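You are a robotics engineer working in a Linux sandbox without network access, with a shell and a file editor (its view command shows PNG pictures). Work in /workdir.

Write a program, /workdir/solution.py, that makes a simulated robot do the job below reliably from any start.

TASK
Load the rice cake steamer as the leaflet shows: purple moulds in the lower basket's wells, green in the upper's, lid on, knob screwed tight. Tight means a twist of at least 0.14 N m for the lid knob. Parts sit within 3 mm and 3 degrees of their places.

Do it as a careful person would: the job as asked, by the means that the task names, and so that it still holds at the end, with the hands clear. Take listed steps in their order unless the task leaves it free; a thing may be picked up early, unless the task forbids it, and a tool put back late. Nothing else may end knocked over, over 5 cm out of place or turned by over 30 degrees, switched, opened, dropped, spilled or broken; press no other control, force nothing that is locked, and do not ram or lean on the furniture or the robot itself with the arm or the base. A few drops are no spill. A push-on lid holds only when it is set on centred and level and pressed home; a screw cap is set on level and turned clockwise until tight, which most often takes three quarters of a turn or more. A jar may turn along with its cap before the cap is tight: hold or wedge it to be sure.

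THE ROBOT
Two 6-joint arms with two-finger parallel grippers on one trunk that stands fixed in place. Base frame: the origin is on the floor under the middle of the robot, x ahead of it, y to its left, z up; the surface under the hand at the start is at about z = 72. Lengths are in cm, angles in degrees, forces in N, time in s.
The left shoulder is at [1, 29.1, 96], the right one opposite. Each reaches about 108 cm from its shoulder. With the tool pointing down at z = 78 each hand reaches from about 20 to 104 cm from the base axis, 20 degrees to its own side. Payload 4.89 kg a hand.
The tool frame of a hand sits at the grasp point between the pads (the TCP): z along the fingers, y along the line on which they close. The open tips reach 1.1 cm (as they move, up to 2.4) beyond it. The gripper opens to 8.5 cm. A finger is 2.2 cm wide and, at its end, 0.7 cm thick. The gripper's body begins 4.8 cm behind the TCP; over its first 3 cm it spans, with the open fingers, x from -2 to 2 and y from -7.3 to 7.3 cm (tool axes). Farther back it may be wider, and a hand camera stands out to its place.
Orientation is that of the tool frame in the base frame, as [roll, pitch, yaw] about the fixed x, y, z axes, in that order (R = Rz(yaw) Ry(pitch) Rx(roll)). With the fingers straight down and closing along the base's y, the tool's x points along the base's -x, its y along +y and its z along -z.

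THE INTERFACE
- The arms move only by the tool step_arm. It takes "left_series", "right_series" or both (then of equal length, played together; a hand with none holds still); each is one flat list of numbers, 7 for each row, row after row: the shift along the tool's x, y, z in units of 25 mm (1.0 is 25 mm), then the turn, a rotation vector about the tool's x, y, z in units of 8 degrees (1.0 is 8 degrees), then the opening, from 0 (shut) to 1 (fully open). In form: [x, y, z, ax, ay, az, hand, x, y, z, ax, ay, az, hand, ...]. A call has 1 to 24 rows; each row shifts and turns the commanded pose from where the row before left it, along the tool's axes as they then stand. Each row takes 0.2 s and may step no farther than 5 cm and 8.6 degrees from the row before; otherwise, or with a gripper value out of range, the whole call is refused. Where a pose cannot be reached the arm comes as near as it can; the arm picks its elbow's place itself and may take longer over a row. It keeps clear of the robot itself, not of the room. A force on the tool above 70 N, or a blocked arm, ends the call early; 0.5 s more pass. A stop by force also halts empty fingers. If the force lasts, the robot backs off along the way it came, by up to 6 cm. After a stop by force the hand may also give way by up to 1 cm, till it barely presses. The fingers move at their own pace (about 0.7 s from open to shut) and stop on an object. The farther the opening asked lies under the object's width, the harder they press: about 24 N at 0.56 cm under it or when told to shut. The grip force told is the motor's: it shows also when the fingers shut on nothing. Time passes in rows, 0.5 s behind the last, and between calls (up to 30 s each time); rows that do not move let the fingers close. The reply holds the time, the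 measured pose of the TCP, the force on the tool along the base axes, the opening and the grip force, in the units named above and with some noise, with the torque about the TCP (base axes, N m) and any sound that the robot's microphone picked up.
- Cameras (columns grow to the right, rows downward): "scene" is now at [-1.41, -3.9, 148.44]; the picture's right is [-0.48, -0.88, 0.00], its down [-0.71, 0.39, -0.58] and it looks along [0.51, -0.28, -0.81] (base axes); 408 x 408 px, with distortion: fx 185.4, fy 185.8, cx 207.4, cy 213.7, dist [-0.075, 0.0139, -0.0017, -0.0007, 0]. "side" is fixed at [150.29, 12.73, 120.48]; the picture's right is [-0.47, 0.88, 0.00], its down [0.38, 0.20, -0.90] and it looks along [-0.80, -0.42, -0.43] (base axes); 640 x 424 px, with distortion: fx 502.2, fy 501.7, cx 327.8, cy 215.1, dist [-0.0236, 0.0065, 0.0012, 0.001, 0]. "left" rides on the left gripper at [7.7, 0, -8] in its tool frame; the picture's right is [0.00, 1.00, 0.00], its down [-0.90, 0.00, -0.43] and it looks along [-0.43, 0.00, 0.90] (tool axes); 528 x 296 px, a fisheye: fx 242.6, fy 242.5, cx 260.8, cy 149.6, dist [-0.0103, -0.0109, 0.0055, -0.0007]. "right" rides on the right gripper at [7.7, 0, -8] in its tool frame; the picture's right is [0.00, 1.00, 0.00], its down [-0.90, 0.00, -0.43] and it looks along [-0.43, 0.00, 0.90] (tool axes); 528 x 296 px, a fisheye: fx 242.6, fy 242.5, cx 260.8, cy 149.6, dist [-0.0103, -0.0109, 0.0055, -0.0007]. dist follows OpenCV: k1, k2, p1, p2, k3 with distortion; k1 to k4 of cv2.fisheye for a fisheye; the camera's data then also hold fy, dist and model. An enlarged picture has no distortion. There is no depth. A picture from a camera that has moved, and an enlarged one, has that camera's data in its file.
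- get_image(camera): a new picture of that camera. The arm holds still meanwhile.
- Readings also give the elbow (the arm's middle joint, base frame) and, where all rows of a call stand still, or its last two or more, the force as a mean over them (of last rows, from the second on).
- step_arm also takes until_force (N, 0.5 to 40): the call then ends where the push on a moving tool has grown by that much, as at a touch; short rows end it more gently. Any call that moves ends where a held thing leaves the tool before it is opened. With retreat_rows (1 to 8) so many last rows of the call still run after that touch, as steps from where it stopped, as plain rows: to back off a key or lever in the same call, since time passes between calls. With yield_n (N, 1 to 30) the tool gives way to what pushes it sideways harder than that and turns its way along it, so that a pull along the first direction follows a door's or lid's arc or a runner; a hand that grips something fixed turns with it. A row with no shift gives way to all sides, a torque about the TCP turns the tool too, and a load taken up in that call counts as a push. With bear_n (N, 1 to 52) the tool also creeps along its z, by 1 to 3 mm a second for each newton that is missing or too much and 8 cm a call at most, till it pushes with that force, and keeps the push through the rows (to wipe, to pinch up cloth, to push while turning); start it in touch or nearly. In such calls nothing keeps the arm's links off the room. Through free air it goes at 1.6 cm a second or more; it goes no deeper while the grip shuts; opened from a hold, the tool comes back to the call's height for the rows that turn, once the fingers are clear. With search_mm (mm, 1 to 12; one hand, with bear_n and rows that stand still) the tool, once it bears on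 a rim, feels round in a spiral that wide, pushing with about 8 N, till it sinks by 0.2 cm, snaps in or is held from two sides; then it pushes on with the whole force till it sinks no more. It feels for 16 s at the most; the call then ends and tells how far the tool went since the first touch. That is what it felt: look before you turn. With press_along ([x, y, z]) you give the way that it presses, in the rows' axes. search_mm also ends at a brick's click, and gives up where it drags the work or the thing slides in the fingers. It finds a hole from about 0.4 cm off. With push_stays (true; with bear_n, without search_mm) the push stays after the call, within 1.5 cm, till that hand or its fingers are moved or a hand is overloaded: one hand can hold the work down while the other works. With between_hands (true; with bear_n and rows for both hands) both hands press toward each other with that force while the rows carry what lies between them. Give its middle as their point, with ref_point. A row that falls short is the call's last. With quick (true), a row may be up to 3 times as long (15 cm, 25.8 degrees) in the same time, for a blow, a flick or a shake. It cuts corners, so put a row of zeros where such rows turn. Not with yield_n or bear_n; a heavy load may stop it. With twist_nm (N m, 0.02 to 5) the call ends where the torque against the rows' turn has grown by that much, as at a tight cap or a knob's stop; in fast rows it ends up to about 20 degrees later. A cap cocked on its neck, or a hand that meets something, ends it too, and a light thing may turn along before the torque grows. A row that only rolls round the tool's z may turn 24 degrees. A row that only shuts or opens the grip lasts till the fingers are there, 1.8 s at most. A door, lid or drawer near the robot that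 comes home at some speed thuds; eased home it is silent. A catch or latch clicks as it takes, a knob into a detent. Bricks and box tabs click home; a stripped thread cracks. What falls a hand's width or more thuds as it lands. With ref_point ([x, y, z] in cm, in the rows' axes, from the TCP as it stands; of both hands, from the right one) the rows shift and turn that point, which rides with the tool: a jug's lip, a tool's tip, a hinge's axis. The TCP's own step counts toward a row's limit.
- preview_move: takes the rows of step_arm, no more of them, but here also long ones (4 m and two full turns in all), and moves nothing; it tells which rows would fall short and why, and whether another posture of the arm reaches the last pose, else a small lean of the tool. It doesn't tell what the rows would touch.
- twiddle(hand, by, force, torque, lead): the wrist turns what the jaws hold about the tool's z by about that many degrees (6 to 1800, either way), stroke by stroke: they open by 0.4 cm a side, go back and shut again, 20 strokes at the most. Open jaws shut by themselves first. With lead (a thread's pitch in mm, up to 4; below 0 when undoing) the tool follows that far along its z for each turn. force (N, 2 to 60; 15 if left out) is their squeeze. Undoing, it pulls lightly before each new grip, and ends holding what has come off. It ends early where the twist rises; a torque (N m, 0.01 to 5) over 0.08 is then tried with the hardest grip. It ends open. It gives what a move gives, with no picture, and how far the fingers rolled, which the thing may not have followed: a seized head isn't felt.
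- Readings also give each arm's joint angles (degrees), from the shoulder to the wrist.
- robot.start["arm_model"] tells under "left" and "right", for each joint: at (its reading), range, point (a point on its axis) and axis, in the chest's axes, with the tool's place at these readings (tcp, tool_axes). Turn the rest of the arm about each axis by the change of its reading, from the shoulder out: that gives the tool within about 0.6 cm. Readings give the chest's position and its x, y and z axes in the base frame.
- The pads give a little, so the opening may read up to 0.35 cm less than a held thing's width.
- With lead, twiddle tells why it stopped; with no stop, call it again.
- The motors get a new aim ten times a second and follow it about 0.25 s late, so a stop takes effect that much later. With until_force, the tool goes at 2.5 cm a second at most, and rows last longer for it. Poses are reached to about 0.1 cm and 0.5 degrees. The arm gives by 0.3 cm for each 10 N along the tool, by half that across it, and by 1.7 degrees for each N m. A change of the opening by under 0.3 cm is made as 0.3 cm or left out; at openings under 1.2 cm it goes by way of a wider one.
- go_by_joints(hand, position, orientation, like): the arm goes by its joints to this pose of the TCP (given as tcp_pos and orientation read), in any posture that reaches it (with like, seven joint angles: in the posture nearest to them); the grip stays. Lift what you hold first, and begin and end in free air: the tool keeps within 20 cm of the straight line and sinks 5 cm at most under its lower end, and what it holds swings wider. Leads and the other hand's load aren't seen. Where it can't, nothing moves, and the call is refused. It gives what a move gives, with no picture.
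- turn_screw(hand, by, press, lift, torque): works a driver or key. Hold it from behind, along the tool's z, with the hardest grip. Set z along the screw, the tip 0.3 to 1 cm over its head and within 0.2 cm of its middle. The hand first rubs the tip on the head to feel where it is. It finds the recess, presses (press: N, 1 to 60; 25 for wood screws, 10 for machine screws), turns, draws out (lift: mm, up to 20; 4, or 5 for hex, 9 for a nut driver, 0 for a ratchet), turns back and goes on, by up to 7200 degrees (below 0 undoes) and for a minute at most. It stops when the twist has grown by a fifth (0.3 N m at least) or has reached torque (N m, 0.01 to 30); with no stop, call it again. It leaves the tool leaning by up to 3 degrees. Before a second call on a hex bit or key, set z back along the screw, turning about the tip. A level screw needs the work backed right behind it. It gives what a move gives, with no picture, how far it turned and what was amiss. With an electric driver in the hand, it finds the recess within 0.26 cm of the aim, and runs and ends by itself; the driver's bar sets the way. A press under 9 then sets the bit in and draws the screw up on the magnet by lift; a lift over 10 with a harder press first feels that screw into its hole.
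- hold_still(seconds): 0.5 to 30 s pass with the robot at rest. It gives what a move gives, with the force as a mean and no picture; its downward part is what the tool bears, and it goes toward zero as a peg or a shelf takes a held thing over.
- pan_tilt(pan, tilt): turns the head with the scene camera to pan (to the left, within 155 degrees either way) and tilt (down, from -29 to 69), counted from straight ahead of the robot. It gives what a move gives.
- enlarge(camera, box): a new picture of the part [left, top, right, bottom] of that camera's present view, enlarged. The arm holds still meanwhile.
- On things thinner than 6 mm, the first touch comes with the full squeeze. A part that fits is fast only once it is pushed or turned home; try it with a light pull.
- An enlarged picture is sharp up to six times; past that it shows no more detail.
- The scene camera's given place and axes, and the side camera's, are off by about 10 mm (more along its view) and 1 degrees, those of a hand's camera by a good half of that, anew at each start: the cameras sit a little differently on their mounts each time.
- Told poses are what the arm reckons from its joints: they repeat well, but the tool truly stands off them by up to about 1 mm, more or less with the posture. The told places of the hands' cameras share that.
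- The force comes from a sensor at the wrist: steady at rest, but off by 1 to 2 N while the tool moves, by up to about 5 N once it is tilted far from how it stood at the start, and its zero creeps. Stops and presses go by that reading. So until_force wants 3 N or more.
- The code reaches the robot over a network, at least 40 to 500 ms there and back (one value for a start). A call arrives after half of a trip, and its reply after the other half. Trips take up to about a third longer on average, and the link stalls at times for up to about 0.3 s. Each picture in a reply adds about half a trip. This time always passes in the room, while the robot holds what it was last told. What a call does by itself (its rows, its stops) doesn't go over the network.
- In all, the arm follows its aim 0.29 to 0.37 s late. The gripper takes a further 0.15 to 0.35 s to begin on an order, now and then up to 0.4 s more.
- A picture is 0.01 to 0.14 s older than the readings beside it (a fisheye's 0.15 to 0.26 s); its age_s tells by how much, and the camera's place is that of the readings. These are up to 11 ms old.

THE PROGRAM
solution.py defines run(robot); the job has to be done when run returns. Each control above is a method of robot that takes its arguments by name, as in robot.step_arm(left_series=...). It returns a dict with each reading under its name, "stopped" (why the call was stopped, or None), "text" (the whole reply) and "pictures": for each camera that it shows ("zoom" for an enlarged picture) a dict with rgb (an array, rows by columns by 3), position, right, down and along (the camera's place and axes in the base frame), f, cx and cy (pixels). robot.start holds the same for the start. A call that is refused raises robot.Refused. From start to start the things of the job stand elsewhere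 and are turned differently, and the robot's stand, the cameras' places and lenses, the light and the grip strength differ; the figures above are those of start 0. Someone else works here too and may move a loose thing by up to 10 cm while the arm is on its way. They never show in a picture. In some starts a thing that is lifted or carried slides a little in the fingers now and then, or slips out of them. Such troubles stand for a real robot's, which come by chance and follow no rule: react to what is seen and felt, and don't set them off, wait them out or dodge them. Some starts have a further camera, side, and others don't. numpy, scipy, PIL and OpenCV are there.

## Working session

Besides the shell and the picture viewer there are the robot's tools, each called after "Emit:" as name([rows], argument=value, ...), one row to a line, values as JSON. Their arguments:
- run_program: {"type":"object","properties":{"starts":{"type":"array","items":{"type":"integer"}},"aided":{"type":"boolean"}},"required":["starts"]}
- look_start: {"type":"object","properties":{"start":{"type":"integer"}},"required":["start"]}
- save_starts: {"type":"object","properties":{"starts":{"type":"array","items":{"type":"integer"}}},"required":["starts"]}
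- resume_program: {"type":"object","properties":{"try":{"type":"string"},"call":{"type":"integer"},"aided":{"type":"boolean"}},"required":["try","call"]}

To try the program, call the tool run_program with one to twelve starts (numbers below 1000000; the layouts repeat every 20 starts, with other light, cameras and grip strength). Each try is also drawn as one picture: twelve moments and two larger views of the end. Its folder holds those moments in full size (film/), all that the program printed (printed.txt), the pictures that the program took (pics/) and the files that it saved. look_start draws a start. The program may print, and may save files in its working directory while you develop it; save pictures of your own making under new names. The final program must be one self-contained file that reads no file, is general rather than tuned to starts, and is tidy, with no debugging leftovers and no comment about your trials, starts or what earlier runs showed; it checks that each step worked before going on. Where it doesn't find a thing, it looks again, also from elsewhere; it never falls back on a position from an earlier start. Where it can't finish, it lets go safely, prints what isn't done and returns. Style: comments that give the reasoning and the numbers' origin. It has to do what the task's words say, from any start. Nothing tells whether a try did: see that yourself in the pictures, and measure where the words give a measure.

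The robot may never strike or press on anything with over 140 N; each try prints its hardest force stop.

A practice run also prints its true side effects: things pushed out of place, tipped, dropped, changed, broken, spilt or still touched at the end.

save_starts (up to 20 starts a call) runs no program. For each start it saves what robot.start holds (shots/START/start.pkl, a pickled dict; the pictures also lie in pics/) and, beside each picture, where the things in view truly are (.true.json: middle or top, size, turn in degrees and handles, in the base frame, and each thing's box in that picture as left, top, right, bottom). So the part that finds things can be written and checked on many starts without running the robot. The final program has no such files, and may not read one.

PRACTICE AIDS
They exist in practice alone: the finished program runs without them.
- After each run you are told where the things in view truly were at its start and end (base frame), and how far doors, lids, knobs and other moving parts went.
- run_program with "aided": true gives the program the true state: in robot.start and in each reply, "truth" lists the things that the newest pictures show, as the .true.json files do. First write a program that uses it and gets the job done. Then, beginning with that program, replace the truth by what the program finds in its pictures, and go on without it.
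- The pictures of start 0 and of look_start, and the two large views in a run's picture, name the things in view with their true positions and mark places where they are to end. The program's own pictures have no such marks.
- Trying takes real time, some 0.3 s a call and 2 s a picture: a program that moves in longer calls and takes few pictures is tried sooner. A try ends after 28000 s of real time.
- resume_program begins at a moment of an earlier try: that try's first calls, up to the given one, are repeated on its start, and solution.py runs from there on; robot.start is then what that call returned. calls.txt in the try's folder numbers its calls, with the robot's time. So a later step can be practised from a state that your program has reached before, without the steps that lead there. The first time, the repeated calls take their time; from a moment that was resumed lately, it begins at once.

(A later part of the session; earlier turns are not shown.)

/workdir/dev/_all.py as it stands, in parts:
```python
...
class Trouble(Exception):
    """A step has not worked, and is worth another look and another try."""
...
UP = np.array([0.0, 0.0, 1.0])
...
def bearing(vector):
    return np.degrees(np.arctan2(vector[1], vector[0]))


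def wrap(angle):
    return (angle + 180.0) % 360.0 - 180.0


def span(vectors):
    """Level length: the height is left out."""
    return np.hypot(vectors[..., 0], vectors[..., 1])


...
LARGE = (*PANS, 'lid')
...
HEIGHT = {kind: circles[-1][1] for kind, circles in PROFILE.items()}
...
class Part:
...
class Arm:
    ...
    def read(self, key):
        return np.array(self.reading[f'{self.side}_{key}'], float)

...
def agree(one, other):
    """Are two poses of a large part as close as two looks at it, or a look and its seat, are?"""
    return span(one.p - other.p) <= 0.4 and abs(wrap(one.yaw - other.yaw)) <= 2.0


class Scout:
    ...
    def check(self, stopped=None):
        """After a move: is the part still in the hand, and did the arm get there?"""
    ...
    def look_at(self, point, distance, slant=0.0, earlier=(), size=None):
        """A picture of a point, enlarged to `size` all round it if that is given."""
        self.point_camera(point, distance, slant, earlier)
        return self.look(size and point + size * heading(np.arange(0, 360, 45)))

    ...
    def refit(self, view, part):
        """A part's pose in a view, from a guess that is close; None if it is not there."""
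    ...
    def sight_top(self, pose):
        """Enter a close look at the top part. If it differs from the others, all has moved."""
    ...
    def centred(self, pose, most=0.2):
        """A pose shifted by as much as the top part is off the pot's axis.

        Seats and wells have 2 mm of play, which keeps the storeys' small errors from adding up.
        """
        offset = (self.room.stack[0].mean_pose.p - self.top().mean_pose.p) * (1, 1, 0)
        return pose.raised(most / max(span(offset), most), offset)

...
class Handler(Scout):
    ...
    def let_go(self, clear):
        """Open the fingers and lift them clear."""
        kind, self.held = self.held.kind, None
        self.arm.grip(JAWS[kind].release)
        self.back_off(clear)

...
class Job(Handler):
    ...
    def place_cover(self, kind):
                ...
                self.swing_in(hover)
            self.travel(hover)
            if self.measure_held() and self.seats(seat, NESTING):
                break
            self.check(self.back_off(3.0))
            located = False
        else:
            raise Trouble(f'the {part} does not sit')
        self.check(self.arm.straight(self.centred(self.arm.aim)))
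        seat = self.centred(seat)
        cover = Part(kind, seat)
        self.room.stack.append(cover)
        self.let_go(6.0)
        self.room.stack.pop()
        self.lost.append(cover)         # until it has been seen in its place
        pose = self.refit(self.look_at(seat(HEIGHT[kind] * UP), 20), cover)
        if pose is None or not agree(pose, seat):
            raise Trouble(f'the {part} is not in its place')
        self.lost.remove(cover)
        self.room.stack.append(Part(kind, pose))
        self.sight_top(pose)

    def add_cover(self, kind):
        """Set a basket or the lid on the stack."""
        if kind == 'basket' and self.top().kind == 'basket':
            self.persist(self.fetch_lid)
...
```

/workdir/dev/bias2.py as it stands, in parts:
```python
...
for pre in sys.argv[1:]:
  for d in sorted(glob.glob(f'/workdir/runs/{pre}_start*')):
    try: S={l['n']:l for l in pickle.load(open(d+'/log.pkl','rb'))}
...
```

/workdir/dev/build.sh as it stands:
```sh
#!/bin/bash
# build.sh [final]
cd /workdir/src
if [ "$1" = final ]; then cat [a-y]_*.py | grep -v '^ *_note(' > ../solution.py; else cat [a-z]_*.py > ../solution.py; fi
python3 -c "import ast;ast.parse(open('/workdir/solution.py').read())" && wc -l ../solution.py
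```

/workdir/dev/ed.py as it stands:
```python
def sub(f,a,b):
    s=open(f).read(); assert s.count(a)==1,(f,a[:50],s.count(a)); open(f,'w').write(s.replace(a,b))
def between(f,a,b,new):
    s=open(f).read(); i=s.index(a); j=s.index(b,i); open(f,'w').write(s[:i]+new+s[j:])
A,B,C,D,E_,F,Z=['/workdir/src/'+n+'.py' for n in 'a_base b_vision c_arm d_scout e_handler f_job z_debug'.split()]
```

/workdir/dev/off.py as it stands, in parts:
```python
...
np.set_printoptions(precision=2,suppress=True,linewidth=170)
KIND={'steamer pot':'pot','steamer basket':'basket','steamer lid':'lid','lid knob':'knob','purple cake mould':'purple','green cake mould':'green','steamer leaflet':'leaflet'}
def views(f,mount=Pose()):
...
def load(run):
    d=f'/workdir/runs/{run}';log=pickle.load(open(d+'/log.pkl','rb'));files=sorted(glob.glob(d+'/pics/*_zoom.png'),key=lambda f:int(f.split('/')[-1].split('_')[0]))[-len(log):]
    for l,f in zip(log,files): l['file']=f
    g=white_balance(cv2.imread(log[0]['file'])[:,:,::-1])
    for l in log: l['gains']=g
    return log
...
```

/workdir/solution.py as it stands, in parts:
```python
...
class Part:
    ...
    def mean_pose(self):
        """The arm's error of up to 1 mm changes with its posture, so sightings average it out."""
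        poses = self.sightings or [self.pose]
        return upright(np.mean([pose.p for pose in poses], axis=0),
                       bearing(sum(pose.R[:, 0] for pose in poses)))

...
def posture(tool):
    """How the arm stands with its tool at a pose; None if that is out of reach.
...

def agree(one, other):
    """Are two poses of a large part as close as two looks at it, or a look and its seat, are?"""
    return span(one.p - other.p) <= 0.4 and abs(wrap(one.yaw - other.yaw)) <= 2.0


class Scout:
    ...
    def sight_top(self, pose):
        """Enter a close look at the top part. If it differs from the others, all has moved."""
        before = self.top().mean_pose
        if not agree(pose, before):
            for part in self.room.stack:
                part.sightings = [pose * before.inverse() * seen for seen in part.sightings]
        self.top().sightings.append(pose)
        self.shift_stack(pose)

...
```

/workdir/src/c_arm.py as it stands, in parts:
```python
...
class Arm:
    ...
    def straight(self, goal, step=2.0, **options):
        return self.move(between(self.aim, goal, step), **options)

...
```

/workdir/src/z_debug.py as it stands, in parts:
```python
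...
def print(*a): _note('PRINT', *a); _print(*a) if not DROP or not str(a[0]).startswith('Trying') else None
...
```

View /workdir/m.png

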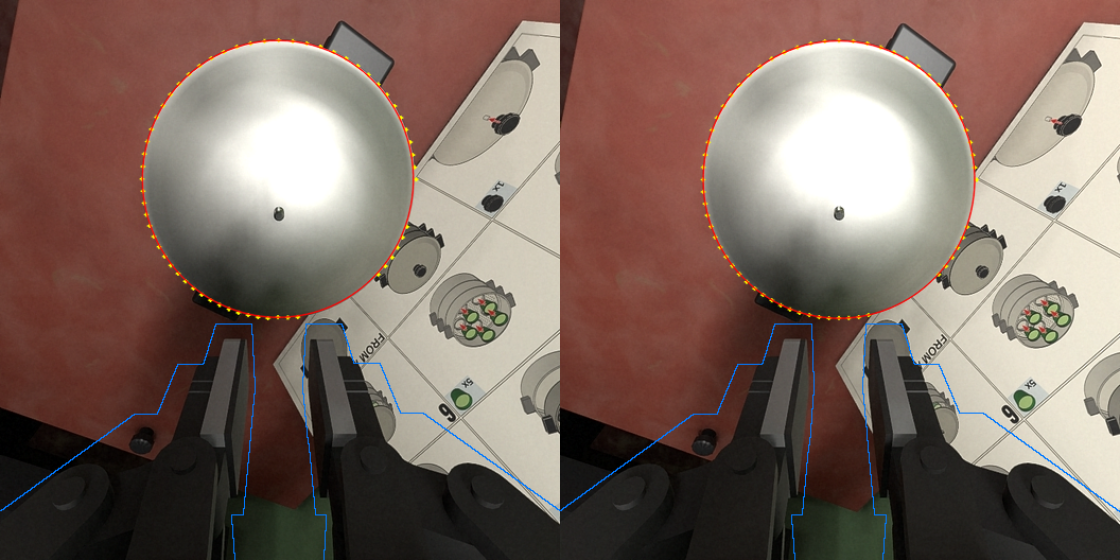

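```bash
cd /workdir/dev; python3 - <<'E'
from ed import *
sub(F,"""        self.check(self.arm.straight(self.centred(self.arm.aim)))
        seat = self.centred(seat)
        cover = Part(kind, seat)
        self.room.stack.append(cover)
        self.let_go(6.0)
        self.room.stack.pop()
        self.lost.append(cover)         # until it has been seen in its place
        pose = self.refit(self.look_at(seat(HEIGHT[kind] * UP), 20), cover)
        if pose is None or not agree(pose, seat):
            raise Trouble(f'the {part} is not in its place')
        self.lost.remove(cover)
        self.room.stack.append(Part(kind, pose))
        self.sight_top(pose)
""","""        self.check(self.arm.straight(self.centred(self.arm.aim)))
        self.let_go(6.0)
        self.check_cover(Part(kind, self.centred(seat)))

    def check_cover(self, cover):
        \"\"\"Look at a basket or the lid that has been set down; if in doubt, from a second side.\"\"\"
        self.lost.append(cover)         # until it has been seen in its place
        views = []
        for _ in range(2):
            views.append(self.look_at(cover.pose(HEIGHT[cover.kind] * UP), 20, earlier=views))
            pose = self.refit(views[-1], cover)
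            if pose and agree(pose, cover.pose):
                self.room.stack.append(self.lost.pop())
                cover.pose = pose
                return self.sight_top(pose)
        raise Trouble(f'the {cover} is not in its place')
""")
E
sed -n '/^class Room/,$p' ../src/c_arm.py
```

```text
class Room:
    def __init__(self):
        self.table = TABLE_GUESS
        self.leaflet = None
        self.loose = []         # parts on the table
        self.stack = []         # the pot and what has been built on it, moulds included
        self.ground = None      # an outline round the parts' first places: surely table

    def note(self, part):
        """Enter a sighting. Of two that overlap the better one holds, unless the part has moved."""
        for other in list(self.loose):
            gap = span(other.middle - part.middle)
            if gap < 0.8 * (RADIUS[other.kind] + RADIUS[part.kind]):
                moved = other.kind == part.kind and gap > 1.5
                if other.weight >= part.weight and not moved:
                    return
                self.loose.remove(other)
        self.loose.append(part)

    def stands(self, part):
        """Is it upright on the table?"""
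        return not part.askew and abs(part.pose.p[2] - self.table) < 0.1

    def solids(self, skip=()):
        parts = [part for part in self.loose + self.stack if part not in skip]
        return np.vstack([part.solids() for part in parts] + [np.zeros((0, 6))])

    def clearance(self, shape, solids):
        """The least gap between some balls and the solids, the leaflet and the wall behind it."""
        points, radii = shape[:, :3], shape[:, 3]
        distance = span(points[:, None, :2] - solids[:, :2])
        sideways = np.maximum(solids[:, 2] - distance, distance - solids[:, 3])
        upward = np.maximum(solids[:, 4] - points[:, 2:], points[:, 2:] - solids[:, 5])
        gaps = np.hypot(np.maximum(sideways, 0), np.maximum(upward, 0)).min(axis=1, initial=99.0)
        if self.leaflet is not None:
            x, y, z = self.leaflet.inverse()(points).T
            lean = np.arctan2(LEAFLET_SETBACK, LEAFLET_HEIGHT)
            # The leaflet is a wedge. A knob may roll right up to it, so little is kept in hand.
            wedge = np.max([np.abs(x) - LEAFLET_WIDTH / 2, z - LEAFLET_HEIGHT,
                            y * np.cos(lean) + z * np.sin(lean)], axis=0) - 0.3
            gaps = np.min([gaps, wedge, y + LEAFLET_DEPTH + 2.0], axis=0)
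        # The table's height is known so well that a third of the usual gap will do.
        return min((gaps - radii).min(), 3 * (points[:, 2] - radii - self.table).min())

    def free_spots(self, radius):
        """Places on the table for a disc of this radius, each with the margin left round it."""
        low, high = self.ground.min(axis=0), self.ground.max(axis=0)
        solids, to_leaflet = self.solids(), self.leaflet.inverse()
        for x, y in product(np.arange(low[0], high[0], 1.0), np.arange(low[1], high[1], 1.0)):
            spot = np.array([x, y, self.table])
            aside, before, _ = to_leaflet(spot)
            free = min((span(solids[:, :2] - spot[:2]) - solids[:, 3]).min(),
                       np.hypot(max(abs(aside) - LEAFLET_WIDTH / 2, 0), max(before, 0)))
            inside = cv2.pointPolygonTest(self.ground, (x, y), True)
            if free > radius + 0.5 and inside > 0.6 * radius:
                yield spot, free - radius

    def room_for(self, tool, hand, solids):
        """The clearance of the whole arm with a hand of these balls; -1 if it is out of reach."""
        joints = posture(tool)
        if joints is None:
            return -1.0
        shape = np.column_stack([tool(hand[:, :3]), hand[:, 3]])
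        to_shoulder = np.linalg.norm(shape[:, :3] - joints.shoulder, axis=1) - shape[:, 3]
        return min(self.clearance(np.vstack([shape, link_balls(joints)]), solids),
                   to_shoulder.min() - SHOULDER_RADIUS)

    def route(self, start, goal, hand, load=None):
        """Poses of a free way from start to goal, or None. With a load (a pose in the tool frame),
        the way keeps it level and low, so that it has not far to fall."""
        solids, step = self.solids(), 3.0 if load else 3.5
        axis = load.R[:, 2] if load and (start * load).tilt < 10 else UP
        ends = [(end.p, self.room_for(end, hand, solids) - 0.15) for end in (start, goal)]

        def spare(pose):
            """The clearance, or None if it is too small. Only near the ends may it be under 0.7."""
            gap = self.room_for(pose, hand, solids)
            least = min(0.7, *(there + 0.1 * np.linalg.norm(pose.p - end) for end, there in ends))
            return gap if gap > max(least, -0.9) else None

        for detour, long_way in product((0, 1), (False, True)):
            track = [start] + between(start, goal, step / (1 + detour), axis, long_way)
            bulge = detour * (HUB - (start.p + goal.p) / 2) / 2
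            shares = np.sin(np.linspace(0, np.pi, len(track)))
            track = [pose.raised(share, bulge * (1, 1, 0)) for pose, share in zip(track, shares)]
            if span(np.diff([pose.p for pose in track], axis=0)).max() < 3.55:
                way = climb(track, spare, 0.1 if load else 0.0)
                if way:
                    return way
        return grope(start, goal, spare, axis)
```

```bash
cd /workdir; cat runs/040_start244/printed.txt; grep -n "lid" runs/040_start244/notes.txt | cut -c1-200 | head -30; grep -n "lid" runs/039_start244/notes.txt | cut -c1-200 | head; sed -n 1,76p src/c_arm.py
```

```text
Trying again: the fingers missed the lid.
Trying again: there is no room to grip the lid.
Trying again: there is no room to grip the lid.
Trying again: there is no room to grip the lid.
Trying again: there is no room to grip the lid.
Trying again: there is no room to grip the lid.
Trying again: there is no room to grip the lid.
Stopped: there is no room to grip the lid. Not done: the lid, the knob.
72:[227 t422] refit lid err [ 0.17 -0.14  0.18] tilt 0.0/0
73:[229 t424] refit lid err [ 0.16 -0.16  0.18] tilt 0.0/0
74:[233 t432] PRINT Trying again: the fingers missed the lid.
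75:[242 t450] tracked lid [107.36 -19.86  74.08] -> [(array([112.05, -18.09,  74.08]), 'err [ 0.05 -0.19  0.18] tilt 0.0/0')] 2
77:[244 t453] PRINT Trying again: there is no room to grip the lid.
78:[254 t479] tracked lid [112.05 -18.09  74.08] -> [(array([112.14, -18.11,  74.08]), 'err [ 0.14 -0.21  0.18] tilt 0.0/0')] 2
80:[256 t482] PRINT Trying again: there is no room to grip the lid.
81:[266 t508] tracked lid [112.14 -18.11  74.08] -> [(array([112.11, -18.1 ,  74.08]), 'err [ 0.11 -0.2   0.18] tilt 0.0/0')] 2
83:[268 t511] PRINT Trying again: there is no room to grip the lid.
84:[278 t539] tracked lid [112.11 -18.1   74.08] -> [(array([112.12, -18.08,  74.08]), 'err [ 0.12 -0.18  0.18] tilt 0.0/0')] 2
86:[280 t542] PRINT Trying again: there is no room to grip the lid.
87:[290 t568] tracked lid [112.12 -18.08  74.08] -> [(array([112.11, -18.07,  74.08]), 'err [ 0.11 -0.17  0.18] tilt 0.0/0')] 2
89:[292 t572] PRINT Trying again: there is no room to grip the lid.
90:[302 t598] tracked lid [112.11 -18.07  74.08] -> [(array([112.16, -18.1 ,  74.08]), 'err [ 0.16 -0.2   0.18] tilt 0.0/0')] 2
92:[304 t601] PRINT Trying again: there is no room to grip the lid.
93:[314 t627] tracked lid [112.16 -18.1   74.08] -> [(array([112.13, -18.11,  74.08]), 'err [ 0.13 -0.21  0.18] tilt 0.0/0')] 2
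95:[316 t631] PRINT Stopped: there is no room to grip the lid. Not done: the lid, the knob.
72:[227 t424] refit lid err [ 0.29 -0.07  0.1 ] tilt 0.0/0
73:[229 t426] refit lid err [ 0.23 -0.07  0.1 ] tilt 0.0/0
74:[234 t435] picked lid [107.43 -19.77  72.05] err [ 0.23 -0.07  0.1 ] tilt 0.0/0 [-2.95  0.    4.87] 36.0 0.57
75:[237 t440] held lid True [-2.9   0.06  4.76] 35.8 err [ 0.14 -0.1   0.11] tilt 0.1/0
77:[245 t452] refit lid err [ 0.17 -0.11  0.1 ] tilt 0.0/0
78:[247 t454] refit lid err [ 0.14 -0.12  0.1 ] tilt 0.0/0
84:[292 t583] refit lid err [ 0.11 -0.16  0.1 ] tilt 0.0/0
87:[303 t598] refit lid err [ 0.1  -0.15  0.1 ] tilt 0.0/0


# ---------------------------------------------------------------------------------------------
# The arm. Its measures come from robot.start["arm_model"].

ARM_BASE = np.array([6.0, -42.0, 96.0])     # on the first axis, at the shoulder's height
UPPER_ARM, FOREARM, SIDE_OFFSET, WRIST, HAND_LENGTH = 42.5, 39.2, 13.4, 10.0, 24.2
SHOULDER_RADIUS = 8.5                       # the robot keeps the hand this far from the housing
HUB = ARM_BASE + (55.0, 22.0, 0.0)          # the middle of its reach; detours bend toward it
FARTHEST = 108.0                            # from there, with the hand leaning outward
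FULL_OPENING = 8.5
FINGERTIP = 2.4                             # the nearly shut fingers reach this far past the TCP


# The middles of the shoulder's housing, the elbow and the wrist's three joints; the last angle.
Posture = namedtuple('Posture', 'shoulder elbow knuckle heel wrist roll')


def posture(tool):
    """How the arm stands with its tool at a pose; None if that is out of reach.

    The arm stays in the posture that it starts in: elbow up, wrist hanging. A little is kept in
    hand at each limit that preview_move tells of: the last joint ends at 175 degrees, at an elbow
    bend of 159 the wrist meets the shoulder, 65 degrees out of the arm's plane the hand meets the
    wrist, and 11 cm from the robot's middle the elbow meets its body.
    """
    along = tool.R[:, 2]
    wrist = tool.p - HAND_LENGTH * along
    out = wrist - ARM_BASE
    if span(out) < 1.5 * SIDE_OFFSET:       # nearer in, the first joint has to whirl round
        return None
    swing = bearing(out) - np.degrees(np.arcsin(SIDE_OFFSET / span(out)))
    ahead, left = heading(swing), heading(swing + 90)
    link = np.cross(along, left)
    link /= np.linalg.norm(link)
    knuckle = wrist - WRIST * link - SIDE_OFFSET * left
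    forward, up = (knuckle - ARM_BASE) @ ahead, knuckle[2] - ARM_BASE[2]
    cosine = (forward ** 2 + up ** 2 - UPPER_ARM ** 2 - FOREARM ** 2) / (2 * UPPER_ARM * FOREARM)
    bend = np.arccos(np.clip(cosine, -1, 1))
    roll = np.degrees(np.arctan2(np.cross(-link, tool.R[:, 0]) @ along, -link @ tool.R[:, 0]))
    slope = np.arctan2(up, forward) + np.arctan2(np.sin(bend), UPPER_ARM / FOREARM + np.cos(bend))
    elbow = ARM_BASE + UPPER_ARM * (np.cos(slope) * ahead + np.sin(slope) * UP)
    if (not 12 < np.degrees(bend) < 156 or abs(roll) > 171 or abs(along @ left) > 0.86
            or elbow[1] > -14):
        return None
    aside = SIDE_OFFSET * left
    return Posture(ARM_BASE + aside, elbow, knuckle, knuckle + aside, wrist, roll)


def balls(points, radius):
    return np.insert(np.reshape(points, (-1, 3)).astype(float), 3, radius, axis=1)


def hand_balls(opening):
    """Balls (x, y, z, radius) that fill the fingers, the gripper and the camera; tool frame."""
    y = opening / 2
    finger = np.vstack([
        balls(box_corners((-0.8, 0, 0.8), (y + 0.35,), (2.05, 1.45, 0.85)), 0.37),
        balls(box_corners((-0.55, 0.55), (y + 0.7,), (0.0, -0.9)), 0.72),
        balls(box_corners((-0.7, 0.7), (y + 1.3,), (-2.3,)), 1.2),
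        balls(box_corners((-0.7, 0.7), (0.6 * y + 2.7,), (-4.3, -6.3)), 1.7)])
    # The link on a finger's outside swings out to 7.3 cm, and is still at 6.3 with the hand shut.
    link = np.linspace((y + 2.6, -2.6 - 0.3 * y), (5.6 + 0.17 * y, -6.3 - 0.56 * y), 5)
    finger = np.vstack([finger, balls([(x, *place) for x in (-0.7, 0.7) for place in link], 0.75)])
    body = [(0, 0, -9.0, 4.2), (0, 0, -11.5, 4.5), (0, 0, -14.0, 4.8), (0, 0, -19.0, 4.8)]
    camera = [(4.5, 0, -11.0, 2.8), (8.2, 0, -9.0, 3.0)]
    socket = balls(box_corners((-4.5,), (-1.2, 1.2), (-9.7, -11.7)), 2.1)   # opposite the camera
    return np.vstack([finger, finger * (1, -1, 1, 1), body, camera, socket])


def link_balls(arm):
    """Balls along the forearm and the wrist's housings, 1 cm too large; base frame."""
    return np.vstack([balls(np.linspace(arm.elbow, arm.knuckle, 11), 6.9),
                      balls(np.linspace(arm.knuckle, arm.heel, 4), 6.2),
                      balls(np.linspace(1.2 * arm.heel - 0.2 * arm.wrist, arm.wrist, 4), 6.2)])
```

```bash
cd /workdir/dev; cat > mover.py <<'E'
# which things were found displaced on the table (not by a fall), over all aided runs
from off import *
import collections
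C=collections.Counter();seen=set()
for d in sorted(glob.glob('/workdir/runs/0[34]*_start*')):
    st=d.split('start')[-1]
    try: S=[l for l in pickle.load(open(d+'/log.pkl','rb')) if l['truth']];N=open(d+'/notes.txt').read()
    except: continue
    if 'DROPPED' in N or not S or S[0]['n']>8: continue
    C['runs']+=1
    for name_ in ('steamer lid','lid knob','steamer pot'):
        P=[(l['n'],np.array(t['centre']),l['held']) for l in S for t in l['truth'] if t['name']==name_]
        if not P: continue
        for n,c,h in P:
            if c[2]>75.5 or (h and h[0]==KIND[name_]): break
            if span(c-P[0][1])>1: print(d[-12:],name_,n,P[0][1],c,'slipped' in N);break
print(C)
E
python3 mover.py
```

```text
032_start201 steamer lid 155 [109.2 -20.   73.9] [101.  -23.2  73.9] False
032_start202 steamer lid 139 [109.2 -17.6  73.9] [100.3 -19.5  73.9] False
032_start203 steamer lid 139 [108.7 -17.7  73.9] [100.1 -19.4  73.9] False
032_start206 steamer lid 139 [108.9 -18.6  73.9] [100.8 -21.4  73.9] False
033_start204 steamer lid 129 [107.2 -19.7  73.9] [113.3 -18.5  73.9] False
033_start206 steamer lid 129 [108.9 -18.6  73.9] [113.5 -17.6  73.9] False
033_start209 steamer lid 129 [107.6 -13.3  73.9] [113.4 -12.6  73.9] False
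034_start204 steamer lid 129 [107.2 -19.7  73.9] [113.1 -18.1  73.9] False
034_start204 steamer pot 267 [ 72.  -32.7  74.7] [ 68.3 -33.3  74.7] False
034_start206 steamer lid 129 [108.9 -18.6  73.9] [113.4 -17.7  73.9] False
034_start206 steamer pot 146 [ 72.  -32.7  74.7] [ 69.  -33.1  74.7] False
034_start209 steamer lid 141 [107.6 -13.3  73.9] [112.8 -10.8  73.9] False
034_start209 steamer pot 158 [ 72.  -27.7  74.7] [ 69.3 -28.5  74.7] False
035_start206 steamer lid 139 [108.9 -18.6  73.9] [100.9 -21.4  73.9] False
035_start209 steamer lid 137 [107.6 -13.3  73.9] [ 99.4 -16.4  73.9] False
035_start215 steamer lid 140 [107.6 -15.2  73.9] [ 99.3 -15.4  73.9] False
035_start218 steamer lid 162 [106.5 -13.6  73.9] [ 99.7 -17.4  73.9] True
035_start219 steamer lid 139 [108.5 -20.   73.9] [101.  -23.3  73.9] False
038_start207 steamer lid 241 [105.6 -18.5  73.9] [ 79.5 -16.6  73.9] True
038_start218 steamer lid 156 [106.5 -13.6  73.9] [ 99.7 -17.3  73.9] False
038_start221 steamer lid 140 [109.2 -20.   73.9] [101.1 -23.2  73.9] False
038_start223 steamer lid 141 [108.7 -17.7  73.9] [100.  -19.2  73.9] False
038_start226 steamer lid 141 [108.9 -18.6  73.9] [100.8 -22.4  73.9] False
039_start222 steamer lid 140 [109.2 -17.7  73.9] [ 98.2 -19.3  73.9] False
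039_start241 steamer lid 140 [109.2 -20.   73.9] [101.  -22.2  73.9] False
039_start242 steamer lid 152 [109.2 -17.7  73.9] [ 98.3 -19.2  73.9] False
039_start243 steamer lid 125 [108.7 -17.7  73.9] [ 98.7 -18.   73.9] False
039_start246 steamer lid 141 [108.9 -18.6  73.9] [101.  -22.3  73.9] False
039_start249 steamer lid 140 [107.6 -13.4  73.9] [ 99.4 -16.3  73.9] True
040_start242 steamer lid 141 [109.2 -17.7  73.9] [100.2 -19.3  73.9] False
040_start244 steamer lid 237 [107.2 -19.7  73.9] [112.  -17.9  73.9] False
041_start255 steamer lid 141 [107.6 -15.2  73.9] [100.3 -19.4  73.9] False
041_start258 steamer lid 139 [106.5 -13.7  73.9] [ 99.8 -17.2  73.9] False
041_start259 steamer lid 140 [108.5 -20.   73.9] [101.1 -22.4  73.9] False
041_start261 steamer lid 140 [109.2 -20.   73.9] [101.1 -23.2  73.9] False
041_start263 steamer lid 156 [108.7 -17.7  73.9] [100.  -18.2  73.9] True
043_start223 steamer lid 163 [108.7 -17.7  73.9] [ 99.9 -19.2  73.9] True
043_start241 steamer lid 142 [109.2 -20.   73.9] [101.  -22.2  73.9] False
043_start242 steamer lid 142 [109.2 -17.7  73.9] [ 98.2 -19.3  73.9] False
Counter({'runs': 81})
```

```bash
cd /workdir; grep -n "^\[12[0-9]\|^\[13[0-9]" runs/033_start204/notes.txt | cut -c1-210; echo; grep "^\[22[89]\|^\[23[0-6]" runs/040_start244/moves.txt | cut -c1-330; echo;  grep "^\[22[89]\|^\[23[0-4]" runs/039_start244/moves.txt | cut -c1-130; cd dev; python3 - <<'E'
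from off import *
for l in pickle.load(open('/workdir/runs/040_start244/log.pkl','rb')):
    if 222<l['n']<245: print(l['n'],l['tag'],[(t['centre'],t['yaw'],t['tilt']) for t in l['truth'] if t['name']=='steamer lid'])
E
```

```text
30:[120 t224] refit basket err [0.15 0.07 0.1 ] tilt 0.0/0 yaw -0.3
31:[122 t230] refit basket err [0.21 0.01 0.1 ] tilt 0.0/0 yaw -0.2
32:[122 t230] well [ 0.1  -0.06 -0.09] 1.2 0.93
33:[122 t230] well [ 0.13 -0.09 -0.03] 1.6 0.92
34:[122 t230] well [ 0.02  0.06 -0.03] 1.2 0.93
35:[122 t230] well [-0.    0.02 -0.07] 0.9 1.0
36:[122 t230] well [ 0.05  0.04 -0.08] 0.2 0.88
37:[126 t245] PUSHED [-0.5 -2.3  6.4]
38:[129 t250] refit basket err [0.23 0.05 0.1 ] tilt 0.0/0 yaw -0.3
39:[131 t253] refit basket err [0.14 0.16 0.1 ] tilt 0.0/0 yaw -0.1
40:[136 t263] picked basket [ 48.64 -35.74  72.1 ] err [0.14 0.16 0.1 ] tilt 0.0/0 yaw -0.1 [-0.04  8.3   4.28] 0.1 0.38
41:[139 t274] held basket True [0.08 8.21 4.48] 0.7 err [ 0.07  0.06 -0.01] tilt 0.6/0 yaw 0.4

[228 t423.6] 3 {} dz 0.19 [107.0, -19.95, 82.67] F [-1.0, -0.6, 0.0] T [0.08, -0.15, -0.01] w 1.95 | right joints allow a turn about the tool's z of: [10.0, -340.0]
[230 t425.1] 3 {} dz 2.56 [106.99, -19.95, 79.65] F [-0.6, -0.5, 0.2] T [0.08, -0.09, 0.01] w 1.95 | right joints allow a turn about the tool's z of: [10.0, -340.0]
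[231 t429.2] 17 {'until_force': 4.0} dz 2.73 [107.0, -19.96, 77.01] F [-1.5, -0.4, 1.7] T [0.01, -0.05, -0.02] w 1.95 | right joints allow a turn about the tool's z of: [10.0, -340.0] / stopped in row 17 (right hand): the force on the tool changed by as much as was asked; the commanded pose now lies on the row's line, as far alo
[232 t430.3] 2 {} dz -0.17 [106.98, -19.95, 77.21] F [-1.2, -0.4, 0.1] T [0.07, -0.16, -0.01] w 1.95 | right joints allow a turn about the tool's z of: [10.0, -340.0]
[233 t431.6] 1 {} dz 0.00 [106.98, -19.95, 77.21] F [-1.2, -0.5, -0.2] T [0.08, -0.18, 0.0] w 0.0 | right joints allow a turn about the tool's z of: [10.0, -340.0]
[234 t433.4] 1 {} dz 0.00 [106.98, -19.95, 77.21] F [-1.1, -0.5, 0.1] T [0.07, -0.15, 0.0] w 2.01 | right joints allow a turn about the tool's z of: [10.0, -340.0]
[235 t435.1] 5 {} dz -6.36 [107.05, -19.96, 84.67] F [-0.9, -0.2, -0.7] T [0.07, -0.18, -0.04] w 2.01 | right joints allow a turn about the tool's z of: [10.0, -340.0]
[236 t437.2] 6 {} dz -17.29 [97.57, -25.47, 98.37] F [-0.9, -0.6, 0.3] T [0.08, -0.11, -0.03] w 8.52 | right joints allow a turn about the tool's z of: [20.0, -320.0]

223 persist/check_wells [([107.2, -19.7, 73.9], -180.0, 0)]
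225 place_cover/locate_stack [([107.2, -19.7, 73.9], -180.0, 0)]
227 pick/close_in [([107.2, -19.7, 73.9], -180.0, 0)]
229 pick/close_in [([107.2, -19.7, 73.9], -180.0, 0)]
237 find/track_down [([112.0, -17.9, 73.9], 178.0, 0)]
239 find/track_down [([112.0, -17.9, 73.9], 178.0, 0)]
242 find/track_down [([112.0, -17.9, 73.9], 178.0, 0)]
244 place_cover/locate_stack [([112.0, -17.9, 73.9], 178.0, 0)]grep: runs/039_start244/moves.txt: No such file or directory
```

```bash
cd /workdir; grep -n "PUSHED" -B22 -A8 runs/033_start204/solution.py | cut -c1-220 | tail -45; cat runs/033_start204/printed.txt runs/034_start204/printed.txt | cut -c1-200; grep -n "def drag\|def draw_\|def pull\|def rake\|def fetch_lid" runs/03[2-5]_start20[469]/solution.py
```

```text
2071-        tip = rng.choice(DROP.get('tip', [0])) if self.held.kind not in LARGE else 0
2072-        arm.play(way[:max(k - 2, 0)]) if k > 2 else None
2073-        if tip:
2074-            arm.play(way[max(k - 2, 0):k]); g = arm.aim * Pose(R=turn([0, tip, 0])); g = g.raised(2.0)
2075-            if self.room.room_for(g, self.hand(), self.room.solids()) > 1: arm.straight(g)
2076-            arm.grip(self.held_width + 1.5)
2077-        else:
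2078-            arm.opening = self.held_width + 2.0; arm.play(way[max(k - 2, 0):k + 1])
2079-        arm.move([arm.aim] * 3); _note('DROPPED', self.held.kind, k, len(way), tip, (arm.pose * self.held.pose).p); self.back_off(5); arm.grip(0); self.check()
2080-    return _travel(self, goal)
2081-Job.travel = _dropping_travel
2082-def _after_pick(s, r, p, *a):
2083-    if DROP and p.kind == 'basket' and a and a[0] is not None and _S['rng'].random() < 0.5:
2084-        e = _S['rng'].uniform(1, 8) * heading(_S['rng'].uniform(0, 360)); _note('MISPLACED', e); s.shift_stack(s.top().pose.raised(1, e))
2085-_wrap('pick', _after_pick)
2086-PUSH = 1   #PUSH
2087-def _push(s, r):
2088-    if not PUSH: return
2089-    lid = s.find('lid'); arm = s.arm; inward = heading(bearing(ARM_BASE - lid.pose.p)); s.room.loose.remove(lid)
2090-    nearer = Part('lid', lid.pose.raised(6.0, inward)); b = [p for p in s.room.loose if p.kind == 'basket']
2091-    far = Part('lid', lid.pose.raised(-(113 - lid.pose.p[0] - 6), inward)); g = s.choose_grip(far)
2092-    tool = nearer.pose * g; arm.opening = 0.0; s.travel(tool.raised(5.0)); arm.feel(tool.raised(-2.0), 0.2)
2093:    arm.play(between(arm.aim, arm.aim.raised(-(113 - lid.pose.p[0]), inward), 0.5), bear_n=5, press_along=arm.downward); _note('PUSHED', arm.read('force')); s.back_off(6); s.room.loose.append(lid)
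2094-_fetch = Job.fetch_lid
2095-def _fetch2(s):
2096-    if not _S.get('pushed'): _S['pushed'] = 1; _push(s, None)
2097-    return _fetch(s)
2098-Job.fetch_lid = _fetch2
2099-_print = print
2100-def print(*a): _note('PRINT', *a); _print(*a) if not DROP or not str(a[0]).startswith('Trying') else None
2101-_run = run
Trying again: the lid is not where it was.
Trying again: no lid was found.
Trying again: no lid was found.
Trying again: no lid was found.
Trying again: no lid was found.
Trying again: no lid was found.
Trying again: no lid was found.
Stopped: no lid was found. Not done: the lid, the knob.
Trying again: the lid is not where it was.
Trying again: the lid lay out of reach.
Trying again: the lid lay out of reach.
Trying again: the lid lay out of reach.
Trying again: the lid lay out of reach.
Trying again: the lid lay out of reach.
Trying again: the lid lay out of reach.
Stopped: the lid lay out of reach. Not done: the lid, the knob.
runs/032_start204/solution.py:1768:    def fetch_lid(self):
runs/032_start206/solution.py:1768:    def fetch_lid(self):
runs/032_start209/solution.py:1768:    def fetch_lid(self):
runs/033_start204/solution.py:1549:    def draw_in(self, lid):
runs/033_start204/solution.py:1795:    def fetch_lid(self):
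runs/033_start206/solution.py:1549:    def draw_in(self, lid):
runs/033_start206/solution.py:1795:    def fetch_lid(self):
runs/033_start209/solution.py:1549:    def draw_in(self, lid):
runs/033_start209/solution.py:1795:    def fetch_lid(self):
runs/034_start204/solution.py:1553:    def draw_in(self, lid):
runs/034_start204/solution.py:1799:    def fetch_lid(self):
runs/034_start206/solution.py:1553:    def draw_in(self, lid):
runs/034_start206/solution.py:1799:    def fetch_lid(self):
runs/034_start209/solution.py:1553:    def draw_in(self, lid):
runs/034_start209/solution.py:1799:    def fetch_lid(self):
runs/035_start204/solution.py:1775:    def fetch_lid(self):
runs/035_start206/solution.py:1775:    def fetch_lid(self):
runs/035_start209/solution.py:1775:    def fetch_lid(self):
```

```bash
cd /workdir/dev; cat > t32.py <<'E'
import re,glob,sys,numpy as np
V=lambda s:np.array([float(x) for x in s.split()])
from off import *
D={}
for pre in sys.argv[1:]:
  for d in sorted(glob.glob(f'/workdir/runs/{pre}_start*')):
    try:S=pickle.load(open(d+'/log.pkl','rb'))
    except: continue
    seq=[];n0=0
    for l in S:
        st=[p for p in l['parts'] if p[3] and p[0] in LARGE]
        if not st: continue
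        if len(st)!=n0: seq=[];n0=len(st);first=len(st)==1;last=None
        p=np.r_[st[-1][1][:2],bearing(st[-1][2][:,0])]
        if last is not None and np.allclose(p,last): continue
        last=p
        if first: first=False;continue
        if seq:
            m=np.array(seq[-4:]);D.setdefault(st[-1][0],[]).append((span(p[:2]-m[:,:2].mean(0)),abs(wrap(p[2]-m[:,2]).mean())))
        seq.append(p)
for k,a in D.items(): a=np.array(a);print(k,len(a),np.percentile(a,[50,90,99,100],axis=0).T)
E
python3 t32.py 038 039 041 043
```

```text
pot 60 [[0.02 0.05 0.09 0.09]
 [0.12 0.25 0.43 0.5 ]]
basket 675 [[0.05 0.09 0.14 0.18]
 [0.03 0.08 0.21 0.5 ]]
lid 96 [[0.05 0.14 0.26 0.28]
 [0.   0.   0.   0.  ]]
```

```bash
cd /workdir/dev; python3 - <<'E'
from ed import *
sub(D,"""def agree(one, other):
    \"\"\"Are two poses of a large part as close as two looks at it, or a look and its seat, are?\"\"\"
    return span(one.p - other.p) <= 0.4 and abs(wrap(one.yaw - other.yaw)) <= 2.0
""","""def agree(one, other, within):
    \"\"\"Are two poses this close, and turned apart by less than two thirds of what is allowed?\"\"\"
    return span(one.p - other.p) < within and abs(wrap(one.yaw - other.yaw)) < 2.0
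""")
sub(D,"""        if not agree(pose, before):
""","""        if not agree(pose, before, 0.25):       # the arm's error of 1 mm each way, and the fit's
""")
sub(F,"""            if pose and agree(pose, cover.pose):
""","""            if pose and agree(pose, cover.pose, 0.4):       # the seat's play, and two looks' error
""")
sub(A,"""        \"\"\"The arm's error of up to 1 mm changes with its posture, so sightings average it out.\"\"\"
        poses = self.sightings or [self.pose]
""","""        \"\"\"The mean of the latest sightings: the arm's error changes with its posture.\"\"\"
        poses = self.sightings[-4:] or [self.pose]
""")
E
grep -n "^DROP" ../src/z_debug.py; grep -h "^DROP" ../runs/0[23]*_start*/solution.py | sort | uniq -c
sed -i "s/^DROP = .*#DROP/DROP = {'basket': 2, 'lid': 1, 'purple': 1, 'green': 1, 'knob': 1, 'late': 4, 'seed': 77}   #DROP/" ../src/z_debug.py; bash build.sh; python3 lint.py | grep -v "methods \[\]"; awk 'length>100' ../src/[a-f]_*.py | grep -v _note
```

```text
6:DROP = {}   #DROP
      6 DROP = {'basket': 0, 'lid': 1, 'knob': 3, 'seed': 3, 'late': 6}   #DROP
      6 DROP = {'basket': 0, 'lid': 2, 'knob': 3, 'seed': 2}   #DROP
      6 DROP = {'basket': 0.5, 'lid': 0.7, 'knob': 0.9, 'purple': 0.5, 'green': 0.5, 'tip': [0], 'seed': 1}   #DROP
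      8 DROP = {'basket': 1, 'lid': 1, 'knob': 2, 'seed': 5}   #DROP
      8 DROP = {'basket': 2, 'lid': 1, 'knob': 1, 'seed': 5}   #DROP
      6 DROP = {'basket': 2, 'seed': 5}   #DROP
     79 DROP = {}   #DROP
2145 ../solution.py
unused top ['sys', 'os']
unread attrs set()
_wrap unused set() shadows {'name'}
_look unused {'a'} shadows set()
_after_pick unused {'r'} shadows set()
__getattr__ unused set() shadows {'name'}
undefined set()
```

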